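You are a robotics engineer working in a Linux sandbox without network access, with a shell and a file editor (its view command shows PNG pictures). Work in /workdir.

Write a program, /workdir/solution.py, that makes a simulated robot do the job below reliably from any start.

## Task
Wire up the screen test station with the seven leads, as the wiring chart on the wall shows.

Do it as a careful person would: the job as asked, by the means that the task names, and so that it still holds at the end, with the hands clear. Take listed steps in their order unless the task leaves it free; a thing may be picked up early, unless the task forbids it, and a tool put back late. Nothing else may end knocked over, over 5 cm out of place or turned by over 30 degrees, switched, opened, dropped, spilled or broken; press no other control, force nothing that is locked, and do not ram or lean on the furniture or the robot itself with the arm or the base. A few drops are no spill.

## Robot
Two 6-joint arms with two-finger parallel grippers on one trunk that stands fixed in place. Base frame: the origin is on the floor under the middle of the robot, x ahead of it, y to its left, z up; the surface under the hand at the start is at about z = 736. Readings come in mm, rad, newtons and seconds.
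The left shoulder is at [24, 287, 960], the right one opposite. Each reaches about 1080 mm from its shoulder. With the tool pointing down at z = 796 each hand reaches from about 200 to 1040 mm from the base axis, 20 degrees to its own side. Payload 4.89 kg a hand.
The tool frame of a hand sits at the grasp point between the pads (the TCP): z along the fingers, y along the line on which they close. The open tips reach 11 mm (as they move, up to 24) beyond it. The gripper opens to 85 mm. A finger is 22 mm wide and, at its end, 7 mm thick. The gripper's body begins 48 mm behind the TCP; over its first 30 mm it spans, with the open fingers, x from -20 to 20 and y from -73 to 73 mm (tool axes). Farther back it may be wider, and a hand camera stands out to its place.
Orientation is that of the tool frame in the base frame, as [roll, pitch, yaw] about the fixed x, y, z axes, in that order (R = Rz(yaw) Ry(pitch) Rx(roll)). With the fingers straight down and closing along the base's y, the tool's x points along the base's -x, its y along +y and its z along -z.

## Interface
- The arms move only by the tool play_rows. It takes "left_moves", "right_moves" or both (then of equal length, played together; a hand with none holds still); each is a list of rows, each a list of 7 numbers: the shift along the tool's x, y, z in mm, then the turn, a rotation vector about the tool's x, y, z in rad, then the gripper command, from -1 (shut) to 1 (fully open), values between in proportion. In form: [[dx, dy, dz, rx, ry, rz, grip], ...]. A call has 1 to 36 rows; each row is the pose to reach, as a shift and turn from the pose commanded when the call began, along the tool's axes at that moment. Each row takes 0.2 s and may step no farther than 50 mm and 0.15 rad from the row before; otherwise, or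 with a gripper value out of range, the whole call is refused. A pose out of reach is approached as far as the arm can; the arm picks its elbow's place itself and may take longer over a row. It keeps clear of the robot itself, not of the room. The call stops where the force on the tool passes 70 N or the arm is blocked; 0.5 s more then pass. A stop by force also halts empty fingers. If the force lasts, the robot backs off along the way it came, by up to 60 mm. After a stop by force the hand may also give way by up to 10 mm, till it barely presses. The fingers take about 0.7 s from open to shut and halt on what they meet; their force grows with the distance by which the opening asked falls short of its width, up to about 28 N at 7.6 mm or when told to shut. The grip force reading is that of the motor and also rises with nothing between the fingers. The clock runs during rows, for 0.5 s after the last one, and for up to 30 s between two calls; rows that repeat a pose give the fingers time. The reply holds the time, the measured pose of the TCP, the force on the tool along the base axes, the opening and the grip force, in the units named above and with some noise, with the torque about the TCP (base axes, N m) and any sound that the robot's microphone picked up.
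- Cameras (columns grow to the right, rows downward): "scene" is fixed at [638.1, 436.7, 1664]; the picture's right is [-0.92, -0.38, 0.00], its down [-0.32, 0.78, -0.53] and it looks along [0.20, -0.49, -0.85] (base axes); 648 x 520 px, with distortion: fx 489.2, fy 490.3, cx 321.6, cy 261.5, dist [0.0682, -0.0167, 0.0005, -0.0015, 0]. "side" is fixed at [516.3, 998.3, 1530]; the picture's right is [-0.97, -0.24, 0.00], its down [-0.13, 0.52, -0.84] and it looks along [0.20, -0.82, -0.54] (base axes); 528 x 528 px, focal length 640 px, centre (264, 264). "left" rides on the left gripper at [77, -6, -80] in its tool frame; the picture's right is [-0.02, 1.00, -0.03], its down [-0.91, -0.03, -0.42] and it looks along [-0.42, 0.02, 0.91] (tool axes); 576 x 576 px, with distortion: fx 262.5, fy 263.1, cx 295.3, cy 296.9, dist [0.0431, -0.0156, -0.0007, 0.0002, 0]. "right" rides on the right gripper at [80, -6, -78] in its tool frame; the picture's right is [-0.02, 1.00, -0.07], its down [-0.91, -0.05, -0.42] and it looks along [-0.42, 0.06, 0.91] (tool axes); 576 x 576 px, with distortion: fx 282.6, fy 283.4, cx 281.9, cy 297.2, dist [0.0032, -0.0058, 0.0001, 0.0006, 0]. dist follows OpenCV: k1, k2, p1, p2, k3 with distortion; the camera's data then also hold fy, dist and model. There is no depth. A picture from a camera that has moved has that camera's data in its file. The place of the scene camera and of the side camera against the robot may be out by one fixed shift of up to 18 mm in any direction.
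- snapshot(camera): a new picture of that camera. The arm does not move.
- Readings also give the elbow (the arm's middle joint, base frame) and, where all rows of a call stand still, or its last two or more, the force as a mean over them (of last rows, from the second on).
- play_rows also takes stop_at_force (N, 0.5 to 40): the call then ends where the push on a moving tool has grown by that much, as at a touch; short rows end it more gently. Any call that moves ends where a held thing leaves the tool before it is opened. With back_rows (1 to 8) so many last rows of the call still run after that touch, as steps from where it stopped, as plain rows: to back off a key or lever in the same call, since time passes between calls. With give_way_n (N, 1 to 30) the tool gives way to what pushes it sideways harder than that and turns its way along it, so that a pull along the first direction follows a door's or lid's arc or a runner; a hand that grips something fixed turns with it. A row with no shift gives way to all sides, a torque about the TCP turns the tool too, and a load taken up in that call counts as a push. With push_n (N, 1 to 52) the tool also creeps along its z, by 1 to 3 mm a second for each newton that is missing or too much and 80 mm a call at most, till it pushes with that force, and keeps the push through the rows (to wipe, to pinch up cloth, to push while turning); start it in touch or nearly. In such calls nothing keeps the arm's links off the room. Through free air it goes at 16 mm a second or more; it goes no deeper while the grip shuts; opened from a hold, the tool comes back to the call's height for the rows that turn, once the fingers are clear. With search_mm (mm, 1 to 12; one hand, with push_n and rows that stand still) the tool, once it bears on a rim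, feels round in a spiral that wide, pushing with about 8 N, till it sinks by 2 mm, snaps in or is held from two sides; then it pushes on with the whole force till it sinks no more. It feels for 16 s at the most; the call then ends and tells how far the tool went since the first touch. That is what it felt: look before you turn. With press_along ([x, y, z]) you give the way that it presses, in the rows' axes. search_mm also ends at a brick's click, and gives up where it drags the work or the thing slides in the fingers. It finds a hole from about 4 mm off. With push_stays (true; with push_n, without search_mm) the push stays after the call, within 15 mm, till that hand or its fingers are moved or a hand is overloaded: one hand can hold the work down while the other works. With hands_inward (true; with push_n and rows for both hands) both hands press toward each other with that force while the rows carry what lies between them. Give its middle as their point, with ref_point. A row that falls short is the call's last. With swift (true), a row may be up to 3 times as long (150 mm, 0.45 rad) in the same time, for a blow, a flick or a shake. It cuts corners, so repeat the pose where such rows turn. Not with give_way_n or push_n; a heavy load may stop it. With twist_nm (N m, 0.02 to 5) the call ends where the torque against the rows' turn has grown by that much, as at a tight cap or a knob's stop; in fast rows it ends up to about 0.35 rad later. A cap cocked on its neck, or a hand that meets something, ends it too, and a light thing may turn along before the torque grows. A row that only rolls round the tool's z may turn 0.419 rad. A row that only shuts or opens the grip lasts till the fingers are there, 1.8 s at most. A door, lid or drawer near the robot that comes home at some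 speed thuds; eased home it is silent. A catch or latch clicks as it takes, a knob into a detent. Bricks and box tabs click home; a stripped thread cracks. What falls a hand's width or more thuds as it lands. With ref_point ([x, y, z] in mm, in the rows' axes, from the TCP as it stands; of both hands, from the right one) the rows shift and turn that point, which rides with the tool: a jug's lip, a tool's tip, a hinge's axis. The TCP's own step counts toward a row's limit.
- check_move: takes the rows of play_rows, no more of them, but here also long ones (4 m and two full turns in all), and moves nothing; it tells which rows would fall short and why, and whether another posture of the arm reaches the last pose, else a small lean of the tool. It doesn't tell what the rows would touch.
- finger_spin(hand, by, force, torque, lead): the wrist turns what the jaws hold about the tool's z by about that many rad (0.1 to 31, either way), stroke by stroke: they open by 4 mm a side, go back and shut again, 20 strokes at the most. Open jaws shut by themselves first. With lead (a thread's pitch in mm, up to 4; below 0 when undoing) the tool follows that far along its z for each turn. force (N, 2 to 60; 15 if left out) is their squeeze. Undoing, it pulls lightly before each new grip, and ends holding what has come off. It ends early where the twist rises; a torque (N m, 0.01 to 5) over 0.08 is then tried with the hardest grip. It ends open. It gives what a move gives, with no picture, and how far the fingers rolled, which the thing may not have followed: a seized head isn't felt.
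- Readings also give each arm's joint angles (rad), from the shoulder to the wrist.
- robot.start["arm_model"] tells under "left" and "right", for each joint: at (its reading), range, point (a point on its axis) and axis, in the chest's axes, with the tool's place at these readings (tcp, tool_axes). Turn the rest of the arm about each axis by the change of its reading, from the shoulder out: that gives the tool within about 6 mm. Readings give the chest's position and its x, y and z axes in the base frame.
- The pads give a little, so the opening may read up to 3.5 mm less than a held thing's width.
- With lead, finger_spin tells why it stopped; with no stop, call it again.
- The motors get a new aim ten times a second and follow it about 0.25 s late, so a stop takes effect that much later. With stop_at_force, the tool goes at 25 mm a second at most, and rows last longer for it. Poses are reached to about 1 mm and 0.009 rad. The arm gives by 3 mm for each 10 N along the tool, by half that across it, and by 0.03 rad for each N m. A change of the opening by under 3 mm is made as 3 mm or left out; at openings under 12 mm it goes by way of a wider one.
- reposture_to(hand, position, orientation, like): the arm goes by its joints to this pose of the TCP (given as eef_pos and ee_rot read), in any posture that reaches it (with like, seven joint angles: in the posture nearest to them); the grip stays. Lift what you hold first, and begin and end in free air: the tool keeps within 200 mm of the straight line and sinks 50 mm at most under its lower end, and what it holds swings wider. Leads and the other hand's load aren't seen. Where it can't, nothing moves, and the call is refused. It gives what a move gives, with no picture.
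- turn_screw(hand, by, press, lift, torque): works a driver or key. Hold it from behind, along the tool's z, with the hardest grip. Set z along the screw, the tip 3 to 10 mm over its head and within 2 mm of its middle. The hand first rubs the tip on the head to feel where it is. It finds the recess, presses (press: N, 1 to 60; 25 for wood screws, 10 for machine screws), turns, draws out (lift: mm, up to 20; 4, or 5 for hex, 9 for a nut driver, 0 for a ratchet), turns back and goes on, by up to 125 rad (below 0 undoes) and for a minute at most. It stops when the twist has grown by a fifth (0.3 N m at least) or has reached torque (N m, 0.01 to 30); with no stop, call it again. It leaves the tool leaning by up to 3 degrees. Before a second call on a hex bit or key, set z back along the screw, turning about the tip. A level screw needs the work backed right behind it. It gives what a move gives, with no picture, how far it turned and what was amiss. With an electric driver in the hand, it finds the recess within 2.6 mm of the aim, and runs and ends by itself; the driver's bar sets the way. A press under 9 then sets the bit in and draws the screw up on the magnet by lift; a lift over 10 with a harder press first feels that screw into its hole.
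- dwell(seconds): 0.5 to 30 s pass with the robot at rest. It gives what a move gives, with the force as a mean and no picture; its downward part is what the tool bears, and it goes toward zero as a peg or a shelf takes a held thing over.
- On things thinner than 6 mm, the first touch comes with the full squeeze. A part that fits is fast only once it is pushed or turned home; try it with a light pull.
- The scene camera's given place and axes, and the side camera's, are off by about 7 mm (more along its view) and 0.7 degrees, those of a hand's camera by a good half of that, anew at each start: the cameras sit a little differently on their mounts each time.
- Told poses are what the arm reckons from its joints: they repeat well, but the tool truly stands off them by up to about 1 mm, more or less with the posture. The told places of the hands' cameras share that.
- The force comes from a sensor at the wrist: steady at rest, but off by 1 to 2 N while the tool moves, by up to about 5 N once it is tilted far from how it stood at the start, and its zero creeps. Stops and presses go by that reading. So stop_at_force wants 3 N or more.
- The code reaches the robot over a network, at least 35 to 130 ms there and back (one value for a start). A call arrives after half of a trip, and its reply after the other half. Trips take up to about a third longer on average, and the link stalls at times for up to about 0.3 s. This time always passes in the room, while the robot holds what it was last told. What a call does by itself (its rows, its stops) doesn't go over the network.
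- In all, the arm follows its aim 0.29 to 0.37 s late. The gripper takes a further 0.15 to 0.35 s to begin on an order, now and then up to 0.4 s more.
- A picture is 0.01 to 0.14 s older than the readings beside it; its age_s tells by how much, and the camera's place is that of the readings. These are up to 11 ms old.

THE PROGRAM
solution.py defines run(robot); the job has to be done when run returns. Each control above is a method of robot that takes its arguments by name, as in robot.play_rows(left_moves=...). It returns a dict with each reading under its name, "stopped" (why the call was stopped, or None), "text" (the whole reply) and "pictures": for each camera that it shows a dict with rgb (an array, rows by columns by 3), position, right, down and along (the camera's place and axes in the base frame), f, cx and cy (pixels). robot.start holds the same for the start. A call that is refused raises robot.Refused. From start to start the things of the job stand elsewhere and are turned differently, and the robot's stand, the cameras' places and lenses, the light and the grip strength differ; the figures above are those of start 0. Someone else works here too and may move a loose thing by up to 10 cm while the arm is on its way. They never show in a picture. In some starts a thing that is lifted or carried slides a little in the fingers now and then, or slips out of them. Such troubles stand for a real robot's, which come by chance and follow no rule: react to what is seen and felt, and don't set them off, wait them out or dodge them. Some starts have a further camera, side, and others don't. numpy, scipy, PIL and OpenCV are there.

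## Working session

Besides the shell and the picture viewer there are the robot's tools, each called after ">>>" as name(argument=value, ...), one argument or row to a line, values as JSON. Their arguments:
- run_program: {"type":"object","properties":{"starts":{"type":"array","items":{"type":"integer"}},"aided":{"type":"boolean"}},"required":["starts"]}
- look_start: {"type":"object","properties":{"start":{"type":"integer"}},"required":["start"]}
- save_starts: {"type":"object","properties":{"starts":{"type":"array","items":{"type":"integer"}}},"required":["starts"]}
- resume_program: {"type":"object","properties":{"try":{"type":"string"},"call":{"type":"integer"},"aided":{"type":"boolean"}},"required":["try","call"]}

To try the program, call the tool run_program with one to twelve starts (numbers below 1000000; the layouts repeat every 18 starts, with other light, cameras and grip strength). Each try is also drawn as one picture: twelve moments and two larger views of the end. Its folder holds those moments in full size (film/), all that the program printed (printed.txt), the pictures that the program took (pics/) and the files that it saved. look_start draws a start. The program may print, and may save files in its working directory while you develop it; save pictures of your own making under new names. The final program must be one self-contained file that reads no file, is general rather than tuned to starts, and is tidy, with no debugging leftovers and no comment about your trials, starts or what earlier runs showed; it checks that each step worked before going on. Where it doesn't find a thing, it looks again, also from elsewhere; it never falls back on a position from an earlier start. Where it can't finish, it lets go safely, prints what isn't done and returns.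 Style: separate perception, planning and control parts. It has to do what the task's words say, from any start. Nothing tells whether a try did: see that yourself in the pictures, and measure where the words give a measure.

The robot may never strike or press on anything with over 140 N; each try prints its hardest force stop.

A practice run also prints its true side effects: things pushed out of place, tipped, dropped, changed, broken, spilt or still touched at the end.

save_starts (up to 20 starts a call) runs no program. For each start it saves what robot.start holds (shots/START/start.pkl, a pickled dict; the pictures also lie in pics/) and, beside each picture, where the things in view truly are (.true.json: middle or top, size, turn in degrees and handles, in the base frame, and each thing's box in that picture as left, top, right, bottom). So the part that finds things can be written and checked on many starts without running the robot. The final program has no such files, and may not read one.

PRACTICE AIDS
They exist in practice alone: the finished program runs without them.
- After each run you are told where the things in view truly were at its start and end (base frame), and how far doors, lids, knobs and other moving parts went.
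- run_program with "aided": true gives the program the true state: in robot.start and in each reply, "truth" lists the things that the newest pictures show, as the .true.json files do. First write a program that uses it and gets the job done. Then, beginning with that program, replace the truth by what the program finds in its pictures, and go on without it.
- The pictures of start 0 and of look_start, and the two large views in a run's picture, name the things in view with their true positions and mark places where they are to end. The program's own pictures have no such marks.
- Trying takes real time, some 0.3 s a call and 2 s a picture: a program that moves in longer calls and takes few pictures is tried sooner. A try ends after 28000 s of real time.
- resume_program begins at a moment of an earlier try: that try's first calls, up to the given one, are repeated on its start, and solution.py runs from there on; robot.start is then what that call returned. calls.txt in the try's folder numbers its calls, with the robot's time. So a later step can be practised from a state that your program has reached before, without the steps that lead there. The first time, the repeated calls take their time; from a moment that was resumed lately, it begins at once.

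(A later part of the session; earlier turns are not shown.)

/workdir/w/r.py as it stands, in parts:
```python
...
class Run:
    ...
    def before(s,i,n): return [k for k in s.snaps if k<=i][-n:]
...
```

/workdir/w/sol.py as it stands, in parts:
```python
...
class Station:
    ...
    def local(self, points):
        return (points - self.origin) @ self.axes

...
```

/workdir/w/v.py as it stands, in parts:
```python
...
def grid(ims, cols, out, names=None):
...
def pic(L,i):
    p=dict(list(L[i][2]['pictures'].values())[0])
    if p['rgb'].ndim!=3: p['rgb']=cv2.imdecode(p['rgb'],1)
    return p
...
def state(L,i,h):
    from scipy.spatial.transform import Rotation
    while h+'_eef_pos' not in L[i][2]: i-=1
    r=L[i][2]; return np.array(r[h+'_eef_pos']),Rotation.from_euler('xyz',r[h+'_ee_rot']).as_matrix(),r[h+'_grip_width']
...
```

View /workdir/w/o.png

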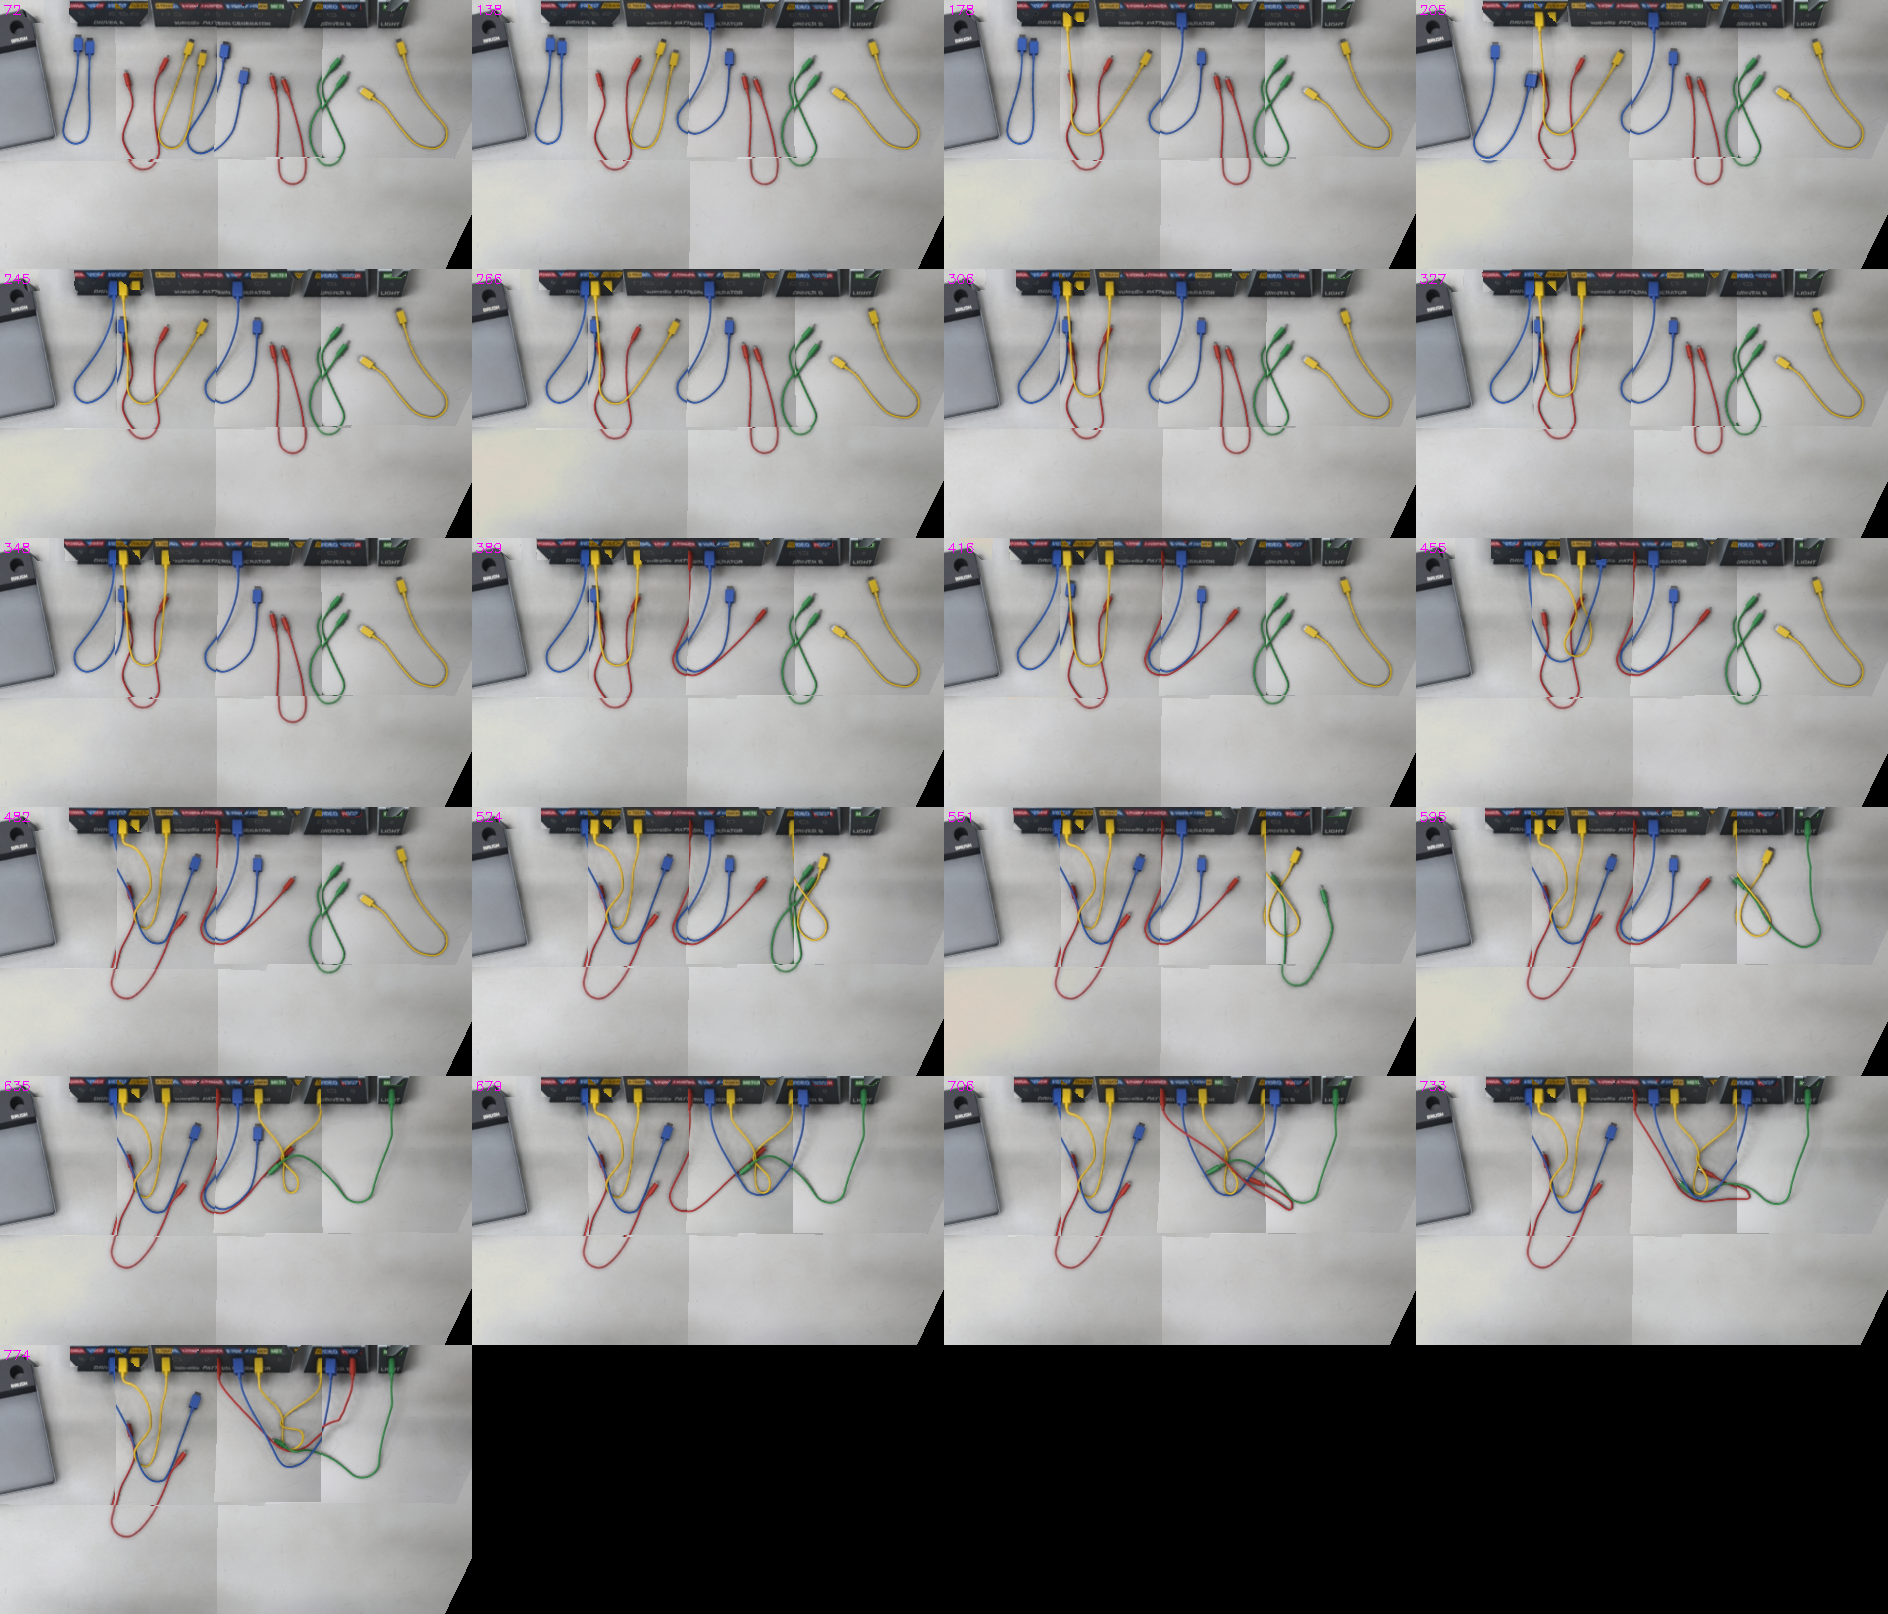

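```bash
cd /workdir; python3 w/r.py m 8/2; cp w/o.png w/o2.png;  python3 w/r.py m 8/4; grep -h "pop\]\|pop'\]\|thud\|blocked\|70 N\|left the\|leaves" runs/008_*/debug.txt | cut -c1-220
```

```text
[470 690s]    >> None [11.7  1.1 -4.9] ['heard: snap', 'heard: pop']
[485 713s]    >> stopped in row 8 (right hand): the arm was blocked (forearm on something outside); the commanded pose is now the measured one [-0.1 -0.3  0. ] ['heard: snap']
[285 405s]    >> stopped in row 2 (right hand): the force on the tool passed its limit at 70 N (the readings are from after the stop); the commanded pose is now the measured one [-1.5  0.4  6.5] ['heard: snap']
[317 463s]    >> None [ 0.2 -0.8 -0.3] ['heard: snap', 'heard: thud']
[342 508s]    >> None [ 0.5  0.1 -0.1] ['heard: thud', 'heard: thud']
[376 590s]    >> stopped in row 8 (right hand): the arm was blocked (forearm on something outside); the commanded pose is now the measured one [-0.2  0.1 -0.1] ['heard: snap']
[597 967s]    >> stopped in row 4 (right hand): the held thing left the tool; the commanded pose is now the measured one [-0.3  0.1  0. ] ['heard: snap']
```

View /workdir/w/o2.png

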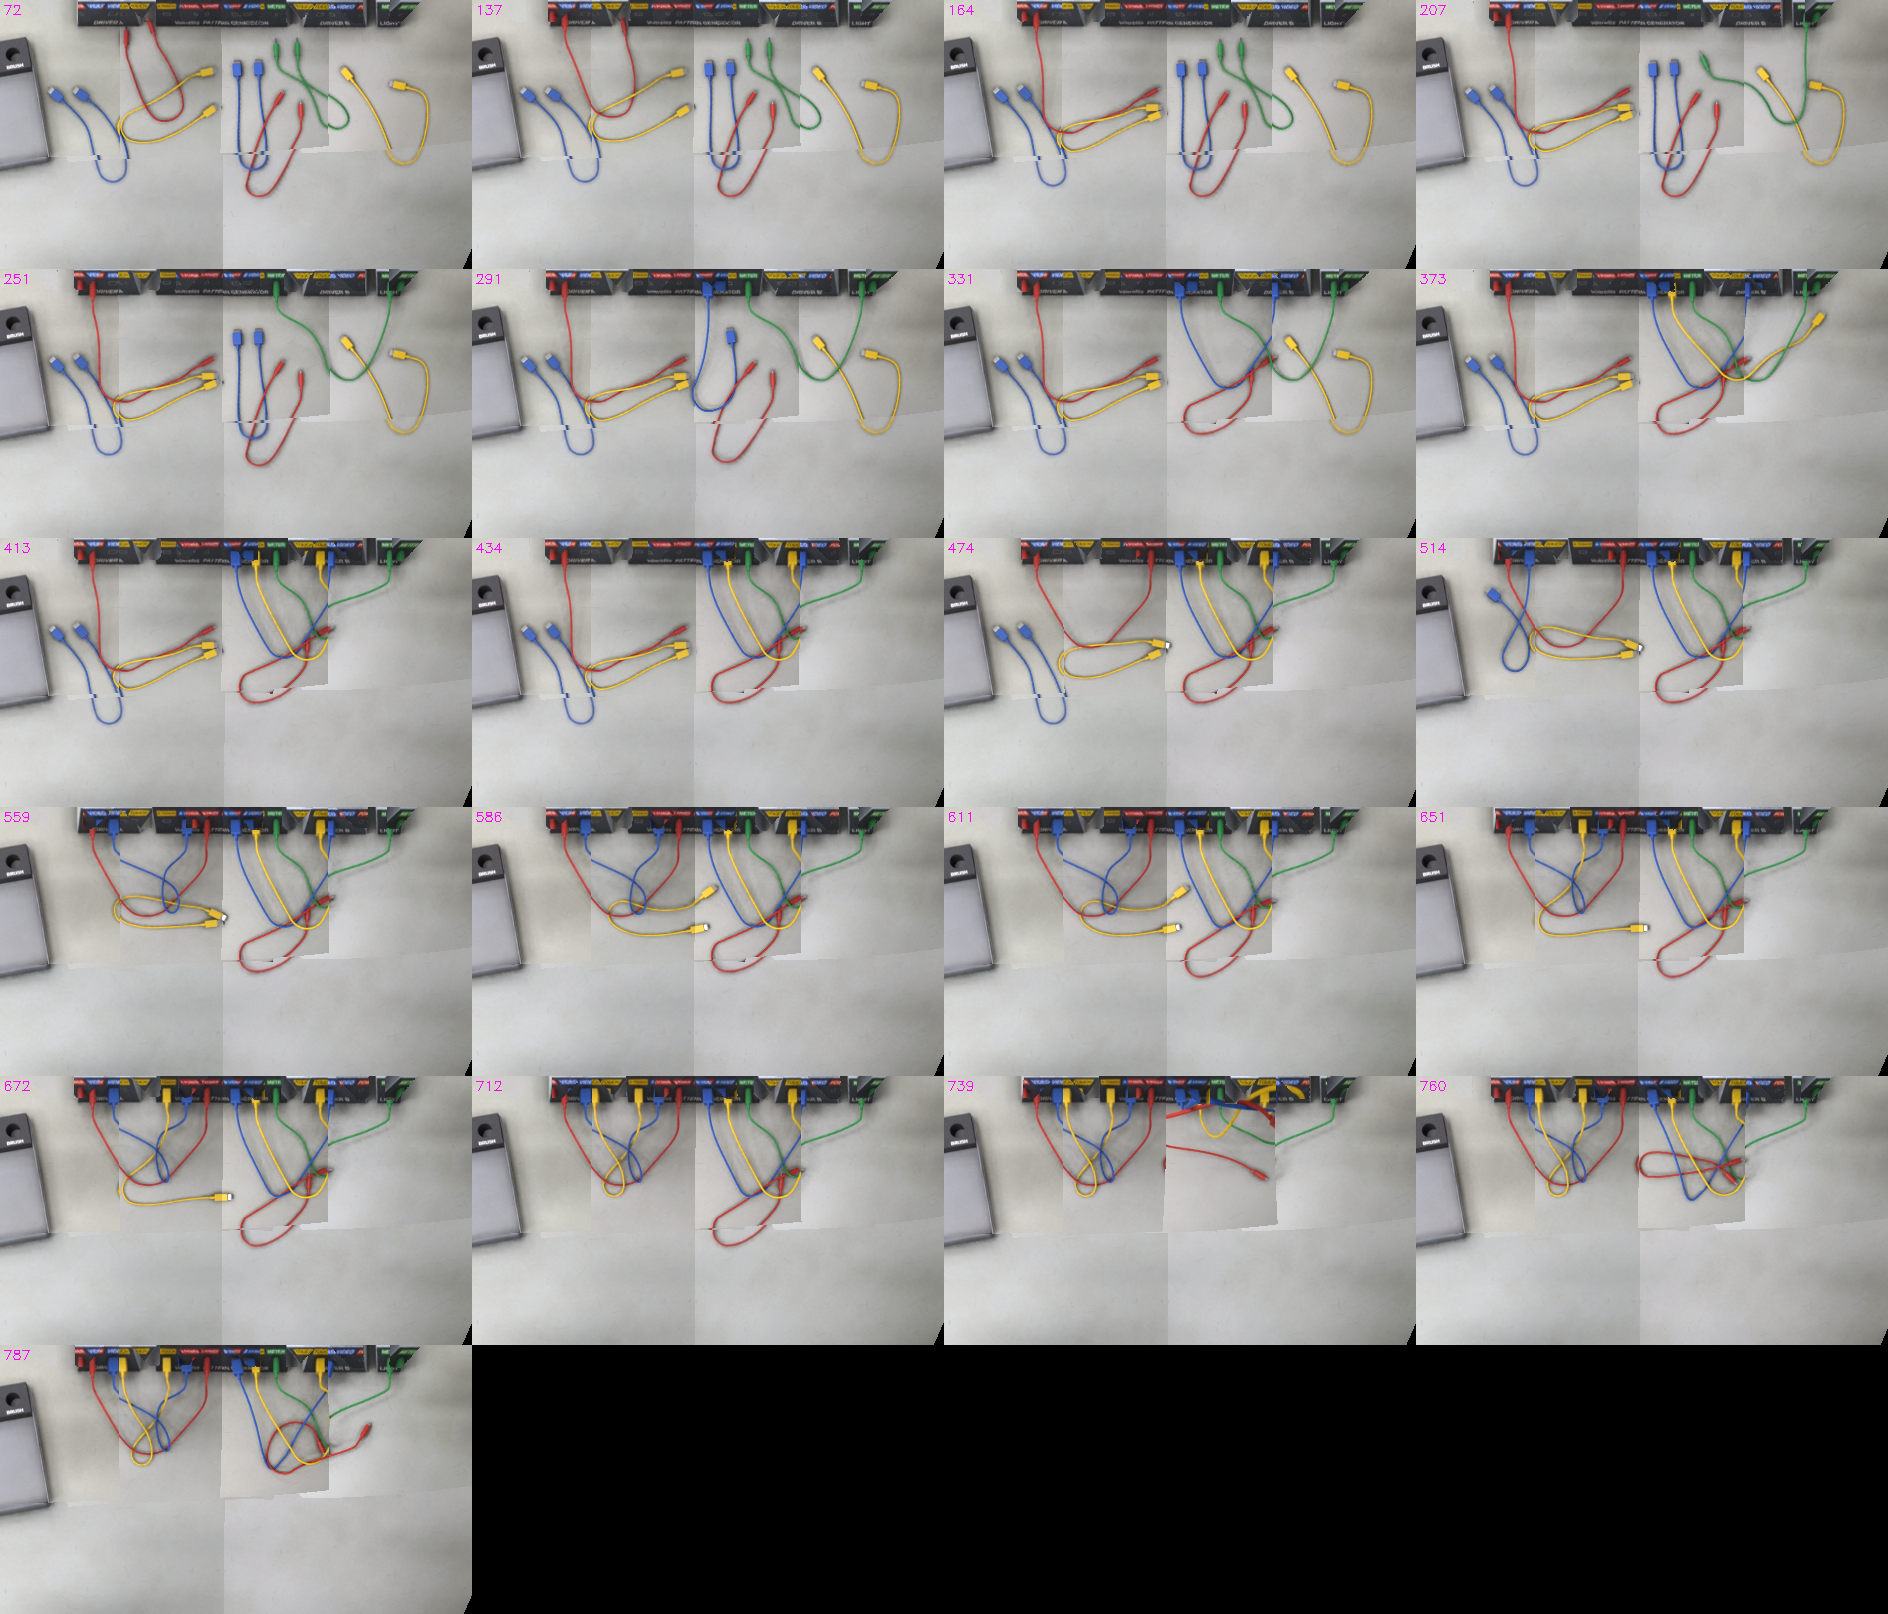

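View /workdir/w/o.png

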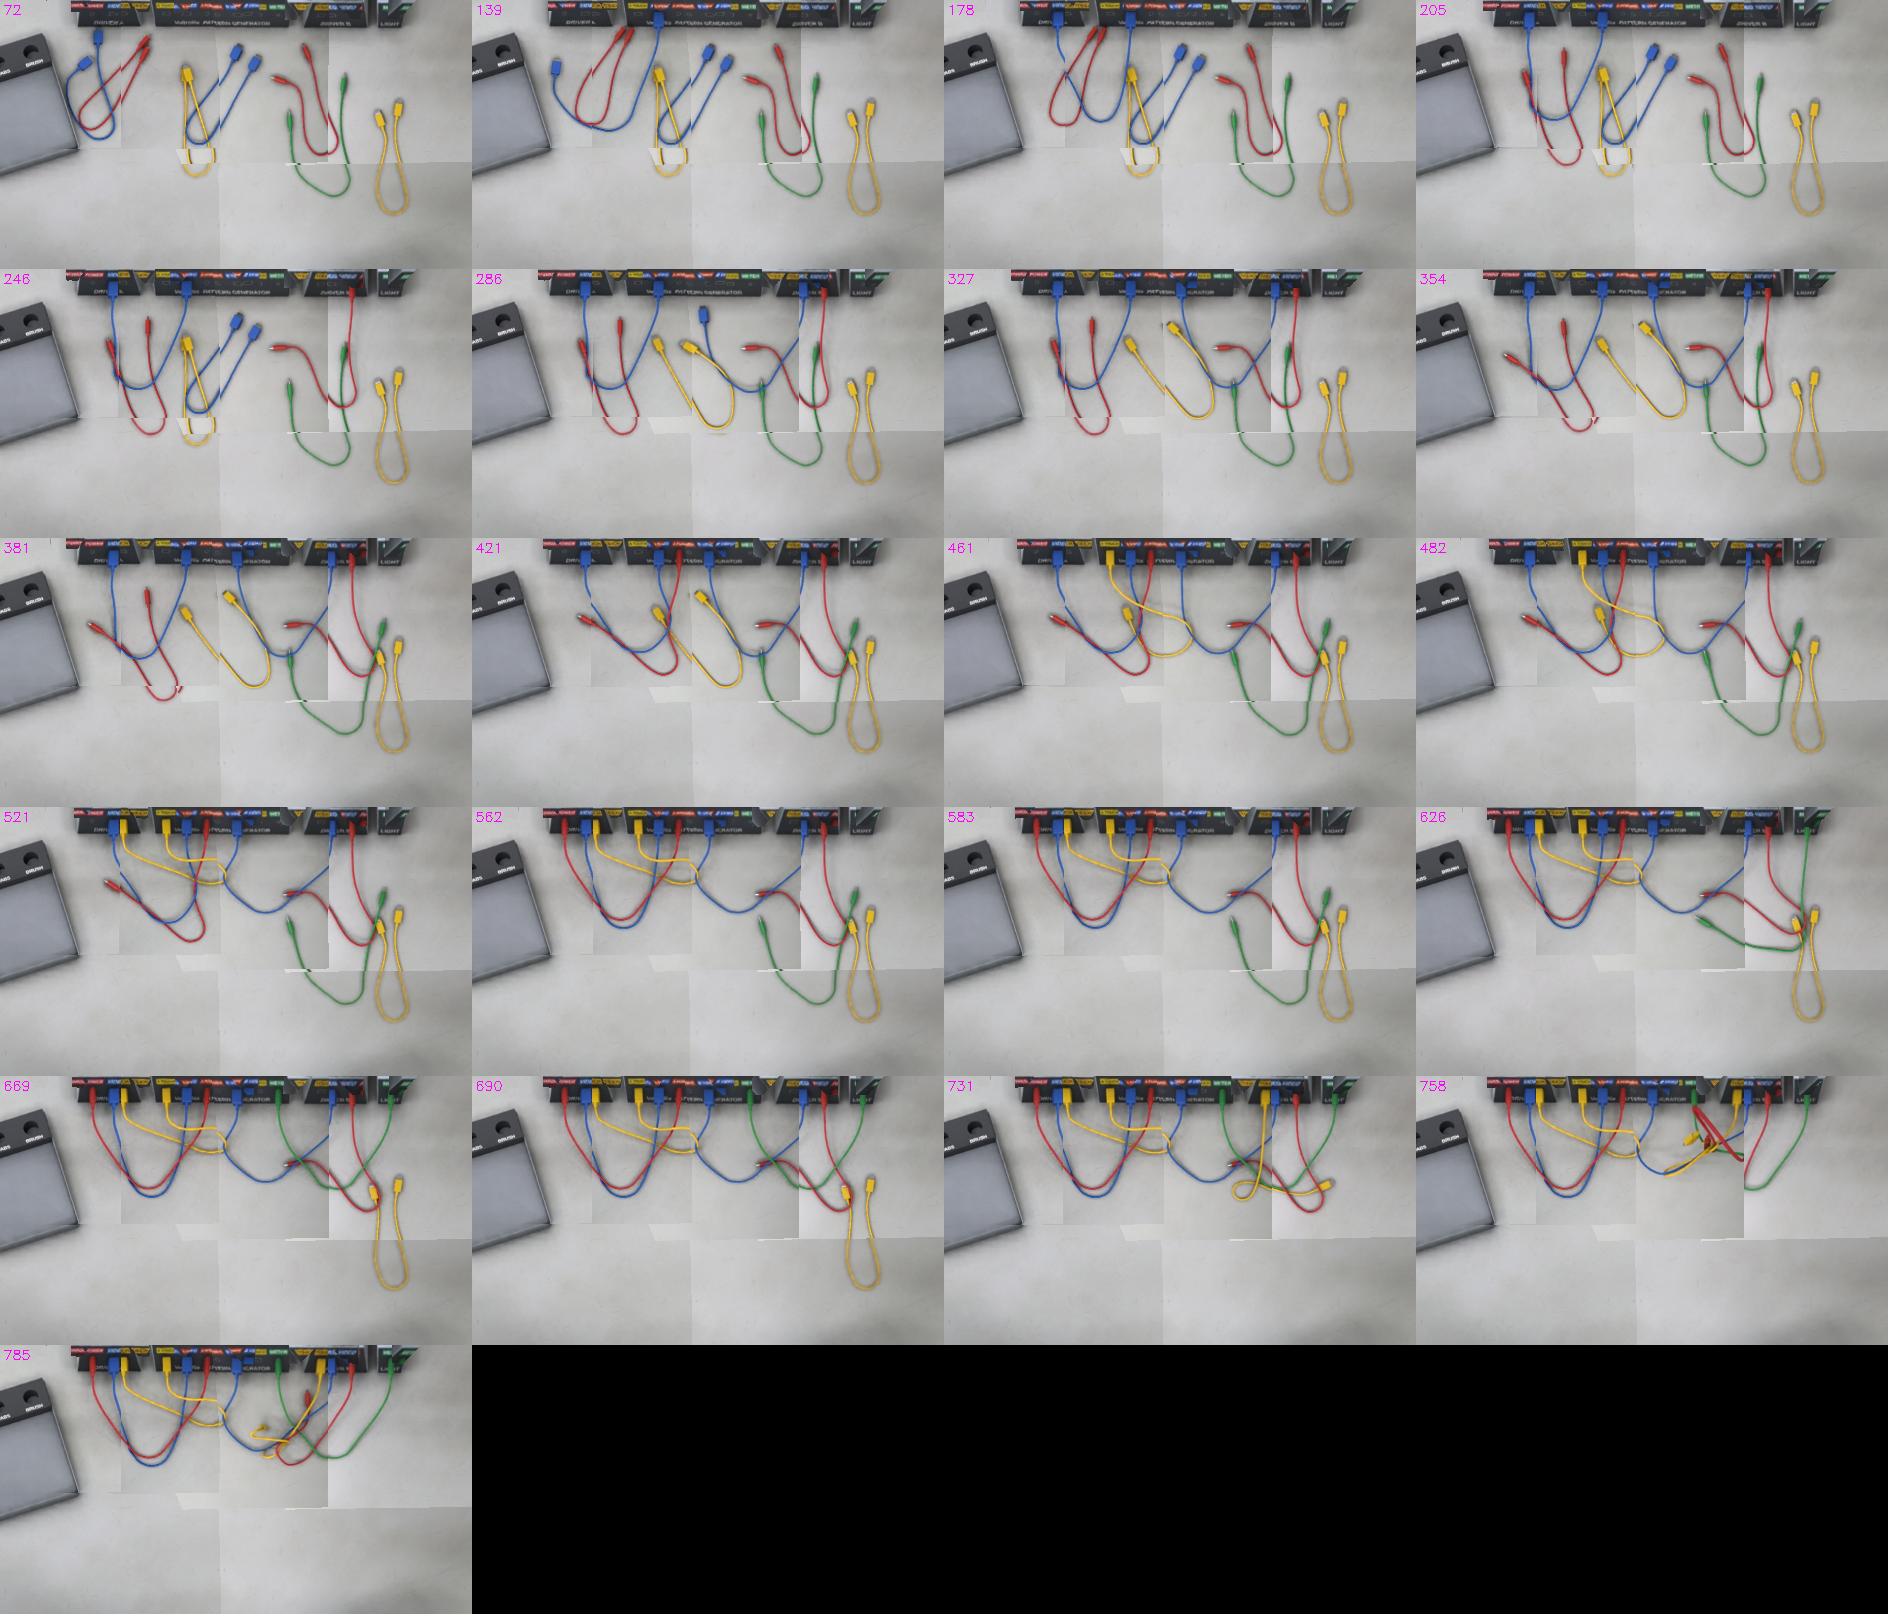

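```bash
cd /workdir; cat > w/t9.py <<'E'
from r import *
ims=[];names=[]
for d,ks in (('8/0',[471]),('8/2',[728]),('8/4',[747]),('8/1',[283,318,343])):
    R=Run(d)
    for k in ks:
        k=R.before(k,1)[0]; ims.append(pic(R.L,k)['rgb'][::-1,::-1]); names.append(f'{d} {k}')
grid(ims,3,'w/o.png',names)
R=Run('8/0')
for i in (483,485,487): print(i,state(R.L,i,'right')[0],R.st.local(state(R.L,i,'right')[0]),R.L[i][2]['right_elbow'],R.L[i][2]['right_joint angles'])
R=Run('8/2')
for i in (376,): print(i,state(R.L,i,'right')[0],R.st.local(state(R.L,i,'right')[0]),R.L[i][2]['right_elbow'],R.L[i][2]['right_joint angles'],R.L[i][2]['stopped'])
E
python3 w/t9.py; awk -F'[][ ]' '$2>=274 && $2<=355' runs/008_start1/debug.txt | grep -v "guess\|   push" | cut -c1-330
```

```text
483 [ 773.8 -272.5  870.7] [ -42.1 -249.   133.4] [317.0, -407.9, 1297.9] [0.021, 0.649, 0.0, 1.442, 2.173, 1.578, 0.089]
485 [ 759.1 -511.1  870.9] [ -41.3 -488.   133.6] [288.0, -490.9, 1311.1] [-0.332, 0.597, 0.0, 1.532, 2.213, 1.545, -0.274]
487 [ 810.1 -401.8  870.5] [   2.5 -375.6  133.2] [329.2, -456.1, 1287.1] [-0.159, 0.693, 0.0, 1.365, 2.142, 1.562, -0.091]
376 [ 770.6 -424.6  882.8] [ -52.5 -469.7  133.8] [294.0, -461.1, 1312.0] [-0.202, 0.593, 0.0, 1.504, 2.185, 1.55, -0.201] stopped in row 8 (right hand): the arm was blocked (forearm on something outside); the commanded pose is now the measured one
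[275 388s] survey 14 bA(-94,339,37|93) yA(-168,88,-7|97) yA(-148,21,-7|95) rA(-187,45,-67|94) rB(-111,-125,22|93) bB(-90,-43,-14|93) yB(-81,-368,14|83) gm(-156,-195,7|94) yB(-51,-374,22|85) bB(-88,-71,14|94) gm(-97,-244,7|93) extra [('yellow', array([-164.1, -400.7]), 0.53), ('yellow', array([-135.7, -391.3]), 0.53), ('yellow', 
[275 388s] STEP ('yellow', 'B') [ -51.9 -374.2    7. ] -> driver B right right
[281 398s] grasps [(0, 22.0), (0, 21.2), (1, 33.4), (1, 31.2), (2, 44.1), (2, 38.9), (3, 4.0), (3, 7.6), (4, 5.0), (4, 8.6), (5, 55.9), (5, 55.1), (6, 40.0), (6, 35.5), (7, 20.4), (7, 15.2), (8, 12.5), (8, 5.8), (9, 17.8), (9, 10.4), (10, 31.2), (10, 26.0), (11, 35.8), (11, 37.2), (12, 44.1), (12, 47.7), (13, 42.1), (13, 53.0), 
[281 398s] plug [ -52.3 -375.1    4.8] [23.3  1.2  9.9] 0.74 hold 3 False 4.0
[283 401s] settle yellow dz 0.36 [23.5  1.8  9.9] 1.066 0.73
[284 404s]    >> stopped in row 12 (right hand): the force on the tool changed by as much as was asked; the commanded pose now lies on the row's line, as far along as the tool got [-0.1 -1.1  2. ] ['heard: snap']
[284 404s] down [-0.5 -0.3 -6.1] [-0.1 -1.1  2. ] opening 24.1/24.2
[285 405s]    >> stopped in row 2 (right hand): the force on the tool passed its limit at 70 N (the readings are from after the stop); the commanded pose is now the measured one [-1.5  0.4  6.5] ['heard: snap']
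[285 405s] ! missed ('yellow', 'B') 3 0.0
[299 424s] survey 13 bA(-94,339,37|92) yA(-169,88,-7|97) yA(-149,21,-7|95) rA(-186,43,-67|94) rB(-111,-125,22|93) bB(-89,-43,-14|93) yB(-83,-363,22|83) gm(-156,-196,7|94) yB(-57,-369,22|80) bB(-88,-71,14|94) gm(-96,-244,7|92) extra [('yellow', array([-156.7, -396.8]), 0.55), ('yellow', array([-125.2, -390.1]), 0.53)]
[299 424s] STEP ('blue', 'A') [-94.1 339.4   7. ] -> pattern generator left left
[305 434s] grasps [(0, 32.3), (0, 36.6), (1, 32.8), (1, 34.9), (2, 28.8), (2, 30.9), (3, 34.1), (3, 39.1), (4, 16.0), (4, 20.3), (5, 3.1), (5, 5.2), (6, 3.3), (6, 3.9), (7, 3.5), (7, 4.2), (8, 3.7), (8, 4.3), (9, 5.4), (9, 9.0), (10, 5.1), (10, 6.5), (11, 45.1), (11, 55.3), (12, 73.7), (12, 83.9), (13, 88.1), (13, 104.1), (14, 3
[305 434s] plug [-94.9 339.3   9.8] [39.7 12.5 38.6] 0.66 hold 5 False 3.1
[307 437s] settle blue dz 4.58 [40.  12.7 35.7] 0.934 0.64
[308 440s] down [ 0.1 -0.4 -0.2] [ 0.4  0.5 -0.1] opening 13.3/15.0
[309 442s] held [-25.6   0.5  18.8] width 6.7/18.0 False
[309 442s] ! rough ('blue', 'A') 5 3.1 6.7
[310 446s] park [-130.   150.1    0. ] 34.375195 -45 0.0
[317 463s]    >> None [ 0.2 -0.8 -0.3] ['heard: snap', 'heard: thud']
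[326 473s] survey 14 bA(-89,174,-67|91) yA(-169,88,-7|97) yA(-149,22,-7|95) rA(-185,45,-75|93) rB(-112,-125,22|93) bB(-90,-43,-14|93) yB(-83,-362,22|82) gm(-155,-195,7|94) yB(-58,-369,22|80) bB(-88,-71,14|94) gm(-97,-244,7|92) extra [('yellow', array([-157.4, -397.1]), 0.57), ('yellow', array([-125.9, -390.5]), 0.54), ('blue', a
[326 473s] STEP ('blue', 'A') [-89.1 174.6   7. ] -> pattern generator left left
[332 483s] grasps [(0, 3.0), (0, 3.6), (1, 3.4), (1, 4.1), (2, 3.9), (2, 4.5), (3, 4.0), (3, 4.7), (4, 5.0), (4, 5.7), (5, 3.1), (5, 3.8), (6, 3.3), (6, 3.9), (7, 3.5), (7, 4.2), (8, 13.2), (8, 15.3), (9, 24.4), (9, 27.3), (10, 24.6), (10, 25.3), (11, 14.6), (11, 16.7), (12, 4.5), (12, 5.2), (13, 26.2), (13, 26.9), (14, 35.2), (
[332 483s] plug [-90.5 177.    9.4] [-65.1 -15.8   1.1] 0.95 hold 0 False 3.0
[334 486s] settle blue dz 4.60 [-65.  -15.6   0.8] 0.965 0.94
[335 490s] down [0.3 0.3 0.4] [0.5 0.5 0.4] opening 25.9/25.8
[336 491s] held [-2.9 -0.3 18.3] width 19.2/18.6 False
[336 491s] ! rough ('blue', 'A') 0 3.0 19.2
[337 496s] park [-124.   130.1    0. ] 37.993793 60 0.0
[342 508s]    >> None [ 0.5  0.1 -0.1] ['heard: thud', 'heard: thud']
[353 519s] survey 14 bA(-91,172,-52|92) yA(-169,88,-7|96) yA(-149,21,-7|95) rA(-186,45,-75|95) rB(-112,-125,22|93) bB(-90,-42,-14|93) yB(-82,-363,22|82) gm(-156,-194,7|93) yB(-58,-369,22|80) bB(-89,-71,14|94) gm(-97,-245,7|92) extra [('yellow', array([-191. ,   90.5]), 0.58), ('yellow', array([-156.2, -396.9]), 0.57), ('yellow',
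[353 519s] STEP ('blue', 'B') [-90.5 -42.8   7. ] -> pattern generator right right
```

View /workdir/w/o.png

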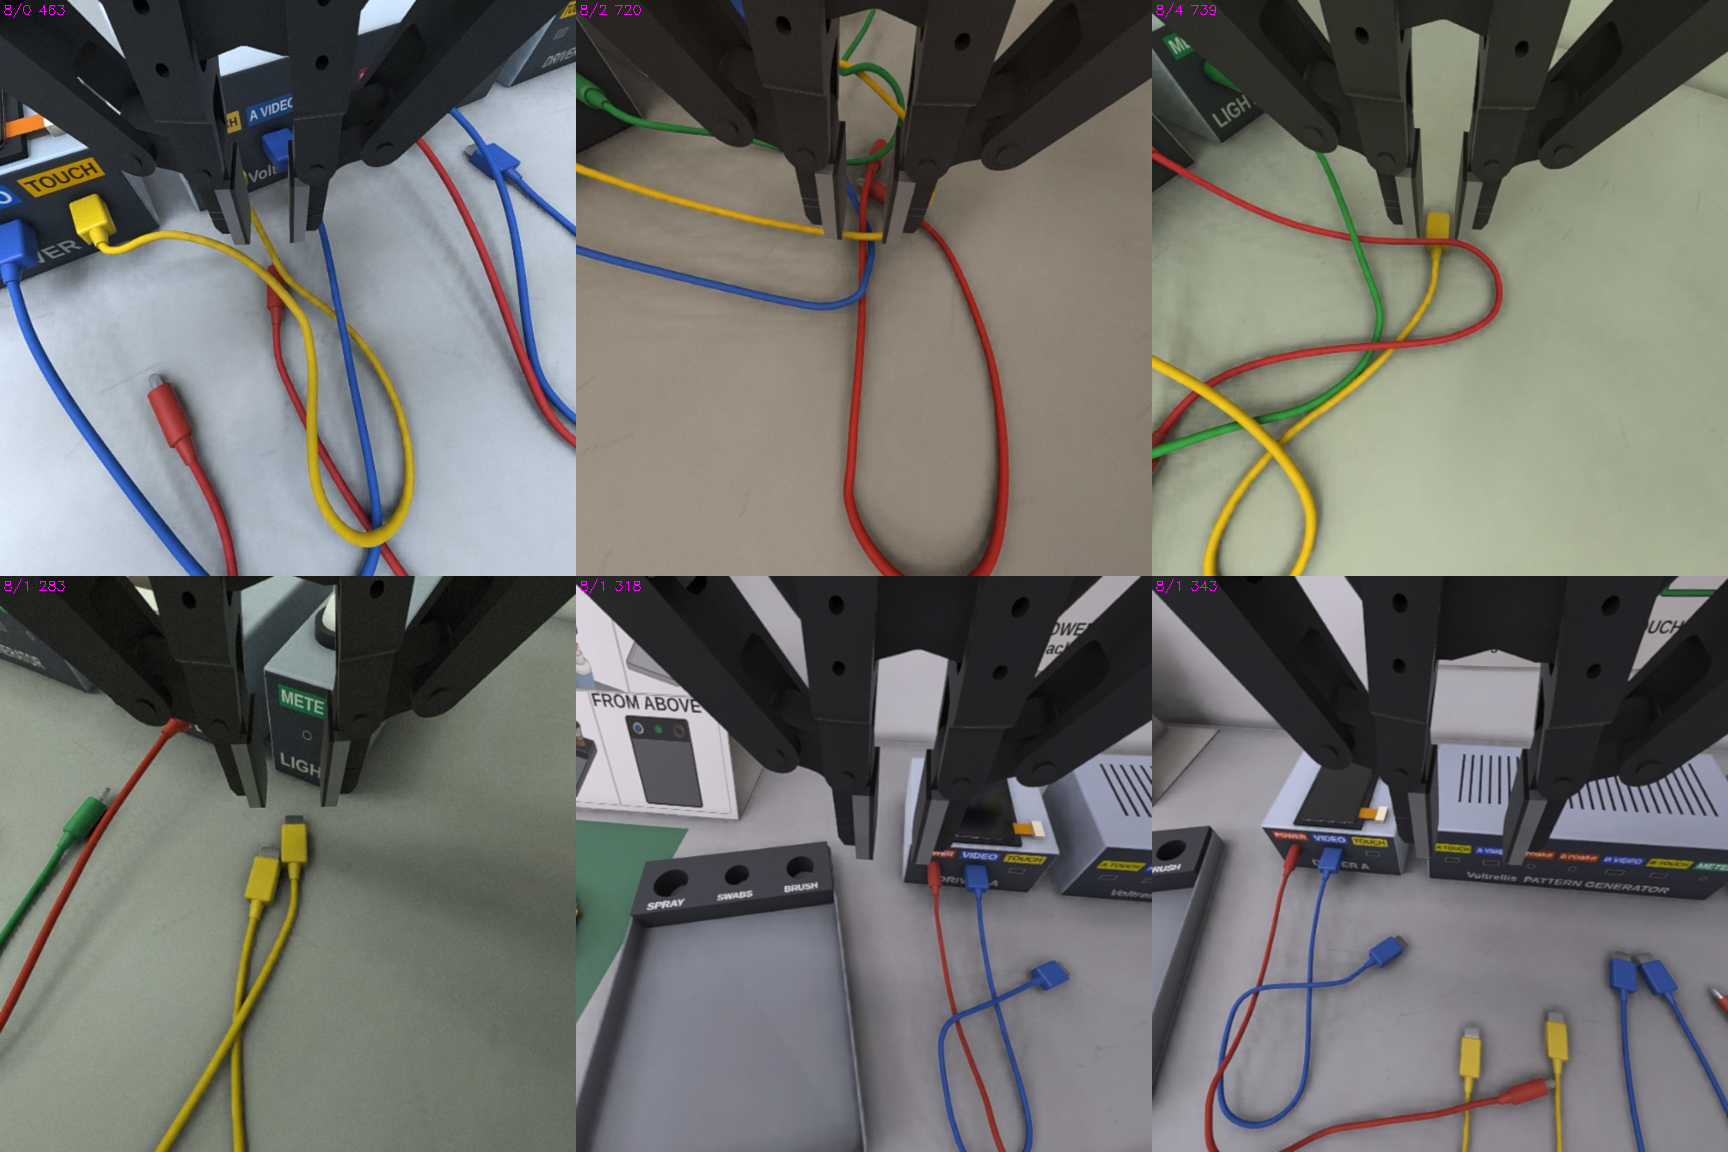

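```bash
cd /workdir; cat > w/ins.py <<'E'
import sys,re,glob,numpy as np
def vec(t): return [np.array(x.split(),float) for x in re.findall(r'\[([-\d. ]+)\]',t)]
rows=[]
for d in sorted(sum((glob.glob(f'/workdir/runs/{int(a):03d}_*') for a in sys.argv[1:]),[])):
    P=[]
    for l in open(d+'/debug.txt'):
        m=re.match(r'\[(\d+) \d+s\] (.*)',l)
        if not m: continue
        n,t=m[1],m[2].strip()
        if t.startswith('STEP'): h=t.split()[-1][0]; P=[]; se=''
        elif t.startswith('settle'): col=t.split()[1]; dz=float(t.split()[3]); ang=vec(t)[0]
        elif t.startswith('inhand'): a,b=vec(t)[:2]
        elif t.startswith('push'): P.append(vec(t)+[t.endswith('True')])
        elif t.startswith('! searched'): se='S'
        elif t.startswith('rest'):
            r,f=vec(t)
            print(d[-7:],n,h,col[0],'dz%5.1f p%5.1f r%5.1f | ih x%5.1f%5.1f y%5.1f%5.1f | start%5.1f%5.1f | end%5.1f%5.1f%5.1f f%5.1f%5.1f | peak %3.0f'%(dz,*ang[1:],a[0],b[0],a[1],b[1],*P[2][0][1:],*r,*f[1:],-min(p[1][0] for p in P)),se)
E
python3 w/ins.py 8
```

```text
_start0 124 r b dz  0.9 p  2.2 r  4.8 | ih x -0.2 -0.5 y  0.4  0.3 | start -0.5  0.0 | end -0.2  0.3 -0.6 f  0.5 -2.8 | peak  13 
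_start0 164 l y dz  1.4 p  2.3 r -4.3 | ih x  1.1 -0.1 y  0.8  1.3 | start  0.0 -0.4 | end -0.1  0.1  0.1 f -0.5  1.4 | peak  15 
_start0 231 l b dz  1.5 p  1.6 r -0.7 | ih x  0.7 -0.2 y  1.1  0.8 | start  0.6 -0.0 | end  0.0  0.7  0.4 f  0.4  3.4 | peak  14 
_start0 292 l y dz  1.4 p  2.4 r -4.0 | ih x  1.2 -0.3 y  1.0  1.2 | start  0.2 -0.1 | end -0.8  0.5  1.1 f  1.1  2.0 | peak  17 
_start0 375 r r dz  0.5 p  1.1 r -0.0 | ih x  0.1 -0.9 y  0.6  0.0 | start -0.2  0.3 | end -1.2 -0.4 -0.0 f  1.0 -0.4 | peak  11 
_start0 441 l b dz  1.6 p  2.9 r  4.7 | ih x  0.8  0.1 y -0.1  1.1 | start -0.3 -0.2 | end -1.6  0.5  0.5 f  2.1  1.9 | peak  11 
_start0 510 r y dz  0.5 p  1.4 r  6.1 | ih x -0.4 -0.3 y  0.2  0.3 | start  0.4  0.1 | end  0.6  0.6 -0.4 f  2.2 -1.7 | peak  19 
_start0 581 r g dz  0.6 p  1.0 r  0.0 | ih x -0.3 -1.1 y  0.2  0.1 | start -0.7 -0.2 | end -0.3 -0.1 -0.4 f  3.2 -0.1 | peak  20 
_start0 621 r y dz  0.8 p  2.2 r -5.5 | ih x  0.5 -0.8 y -0.1  0.3 | start  0.0  0.8 | end  0.2  0.1 -0.0 f  0.8 -2.6 | peak  11 
_start0 665 r b dz  0.8 p  1.4 r  0.3 | ih x -0.2 -1.0 y  0.1  0.1 | start  0.2  0.1 | end  0.4  0.5 -2.5 f -6.7 -4.1 | peak  19 S
_start0 760 r r dz  1.1 p  2.6 r -0.0 | ih x -0.4 -2.2 y -0.3  0.2 | start -0.3 -0.4 | end -0.4 -0.6 -1.3 f  0.1 -2.2 | peak  18 
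_start1 123 l b dz  0.9 p  1.4 r  3.4 | ih x -0.2 -0.6 y  0.4  0.1 | start -0.3 -0.1 | end  0.4 -0.2 -0.7 f -2.6 -4.6 | peak  19 
_start1 164 l r dz  0.6 p  0.4 r -0.0 | ih x  0.0 -0.5 y  0.9  0.7 | start -0.2 -0.2 | end  0.5  1.0  0.4 f  3.9  0.4 | peak  14 
_start1 261 r r dz  0.5 p  0.8 r  0.0 | ih x -0.1 -1.3 y -0.3  0.8 | start -0.5  0.2 | end  2.2 -0.4 -0.8 f  0.3 -3.9 | peak  20 
_start1 407 r r dz  0.8 p  1.2 r -0.0 | ih x -0.3 -1.2 y  0.1  0.1 | start -0.1  0.1 | end -0.7 -0.1 -0.4 f  0.6 -3.1 | peak  17 
_start1 448 r b dz  0.9 p  0.8 r  1.9 | ih x -0.3 -0.4 y  0.1  0.2 | start  0.5 -0.0 | end  0.2  0.6 -0.4 f  0.9 -3.1 | peak  20 
_start1 542 r g dz  1.1 p -2.4 r  0.0 | ih x -0.7 -1.7 y  0.3  0.8 | start -0.4  0.7 | end  0.7  1.0 -1.1 f  2.3 -1.7 | peak  14 
_start1 636 r y dz  0.4 p  1.1 r  9.0 | ih x -0.3 -1.0 y  0.2  0.2 | start -0.8 -0.3 | end  0.2  0.6 -0.9 f  2.0 -3.7 | peak  11 
_start1 676 r y dz  0.7 p  1.0 r -3.2 | ih x  0.3 -0.9 y -0.2  0.3 | start  0.2  0.4 | end  0.5  0.6 -0.6 f  0.3 -2.6 | peak  11 
_start1 714 r g dz  1.3 p  1.4 r -0.0 | ih x  1.0  0.3 y -0.5  0.0 | start -0.0 -1.0 | end -0.3  0.3  0.6 f  0.2 -0.8 | peak  12 S
_start1 754 r b dz  0.8 p -0.0 r  2.6 | ih x -0.5 -1.2 y -0.3  0.3 | start  0.1  0.6 | end -0.3  0.3 -0.6 f -0.0 -3.1 | peak  13 
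_start2 123 l r dz  0.5 p  1.4 r  0.0 | ih x -0.6 -1.7 y -0.1  0.3 | start -0.0  0.1 | end  0.7  1.1 -0.5 f  2.8 -2.8 | peak  17 
_start2 193 r g dz  0.7 p  1.2 r -0.0 | ih x -0.4 -1.4 y  0.2  0.8 | start -0.0 -0.3 | end -0.0  1.0 -0.6 f  2.0 -2.7 | peak  12 
_start2 237 r g dz  0.8 p  1.5 r -0.0 | ih x -0.3 -1.6 y  0.6  0.2 | start  0.2  0.0 | end -0.5  0.1 -0.8 f  0.3 -2.0 | peak  15 
_start2 277 r b dz  0.7 p  1.9 r  5.1 | ih x -0.2 -0.5 y  0.4  0.1 | start -0.3  0.0 | end -0.5  0.2 -0.6 f -0.5 -3.2 | peak   9 
_start2 317 r b dz  1.0 p  1.3 r -4.2 | ih x -0.4 -0.4 y -0.1  0.3 | start -0.1  0.4 | end -1.3  0.3 -0.7 f  0.3 -3.4 | peak  11 
_start2 359 r y dz  0.7 p  2.0 r  5.7 | ih x -0.1  0.0 y -0.2 -0.1 | start -0.4  0.3 | end  0.8  0.2 -0.4 f -0.5 -2.6 | peak  20 
_start2 399 r y dz  0.8 p  0.7 r  1.2 | ih x  0.2 -0.5 y -0.7  0.1 | start -0.4  1.0 | end  0.3  0.5  0.2 f  3.5 -2.2 | peak  11 
_start2 460 l r dz  0.9 p  1.5 r  0.0 | ih x -0.5 -1.3 y -0.5 -0.0 | start -0.2 -0.0 | end -0.9 -0.1 -0.0 f -0.7  0.0 | peak  10 
_start2 500 l b dz  0.9 p  1.8 r  2.5 | ih x -0.7 -0.6 y  0.2  0.3 | start  0.8  0.3 | end -0.7  0.4 -0.9 f -0.3 -3.8 | peak  13 
_start2 545 l b dz  1.0 p  1.3 r -0.1 | ih x -0.7 -0.5 y  0.2  0.3 | start -0.3  0.3 | end  0.0 -0.4 -1.2 f  4.4 -2.5 | peak  30 S
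_start2 637 l y dz  0.7 p  2.4 r  1.5 | ih x -0.4 -1.7 y  0.1  0.5 | start -0.1  0.3 | end -0.2  0.1 -0.7 f  0.4 -3.1 | peak  15 
_start2 698 l y dz  0.9 p  1.8 r -1.1 | ih x -0.7 -1.6 y -0.1 -0.0 | start  0.1 -0.1 | end -0.9 -0.5 -0.9 f -2.2 -3.7 | peak  20 
_start4 125 l b dz  1.1 p  1.2 r -0.6 | ih x -0.6 -0.8 y  0.0  0.1 | start  0.4  0.1 | end  0.2  0.7 -0.5 f -0.1 -3.5 | peak  12 
_start4 164 l b dz  0.9 p  1.1 r -2.8 | ih x -0.4 -0.7 y -0.0  0.3 | start -0.0  0.5 | end  0.7  0.9 -0.9 f -0.0  2.4 | peak  16 S
_start4 232 r r dz  0.9 p  1.0 r -0.0 | ih x -0.6 -1.7 y -0.9 -0.0 | start  0.2 -0.0 | end  1.1 -0.5 -0.1 f -0.2 -0.6 | peak  13 
_start4 272 r b dz  1.8 p  1.0 r -4.0 | ih x  0.9  1.1 y -1.1 -0.4 | start -0.5 -0.2 | end  0.0 -0.3  0.8 f  1.1  1.2 | peak   9 
_start4 313 r b dz  1.6 p  1.1 r -0.7 | ih x  1.0  1.0 y -0.9 -0.3 | start  0.3 -0.5 | end -1.1  0.4  1.1 f  0.0  2.0 | peak  16 
_start4 407 l r dz  0.6 p  0.7 r -0.0 | ih x -0.6 -1.2 y -0.4  0.9 | start -0.8  0.5 | end -0.0  1.4 -0.2 f  4.5 -0.6 | peak   9 
_start4 447 l y dz  3.6 p-10.3 r  2.2 | ih x  0.8 -1.6 y -0.2  0.7 | start  0.0 -0.2 | end -1.8  0.8 -0.4 f -1.2  0.0 | peak  13 S
_start4 507 l y dz  0.6 p  2.1 r  1.6 | ih x -0.6 -1.5 y -0.1  0.3 | start -0.3  0.3 | end -0.9  0.1 -0.5 f -0.3 -3.5 | peak  10 
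_start4 548 l r dz  1.6 p -1.4 r -0.0 | ih x  1.3 -1.0 y -0.4  0.1 | start  0.1  0.0 | end -0.3  1.4  0.7 f  5.8  0.2 | peak  17 
_start4 612 r g dz  3.2 p -8.0 r -0.3 | ih x  0.4 -0.6 y -1.0 -0.5 | start  0.4  0.1 | end  0.0 -0.2  0.3 f  0.1 -2.1 | peak  11 
_start4 655 r g dz  0.9 p  2.4 r -0.0 | ih x -1.3 -2.6 y -0.5 -0.3 | start  0.4  0.5 | end -1.7  0.4 -0.7 f  0.4 -1.0 | peak  15 
_start4 717 r y dz  1.2 p  1.1 r  8.7 | ih x -0.6 -1.9 y -0.5  0.2 | start  0.2  0.0 | end  0.3  1.3 -1.1 f  3.4 -2.8 | peak  20 
```

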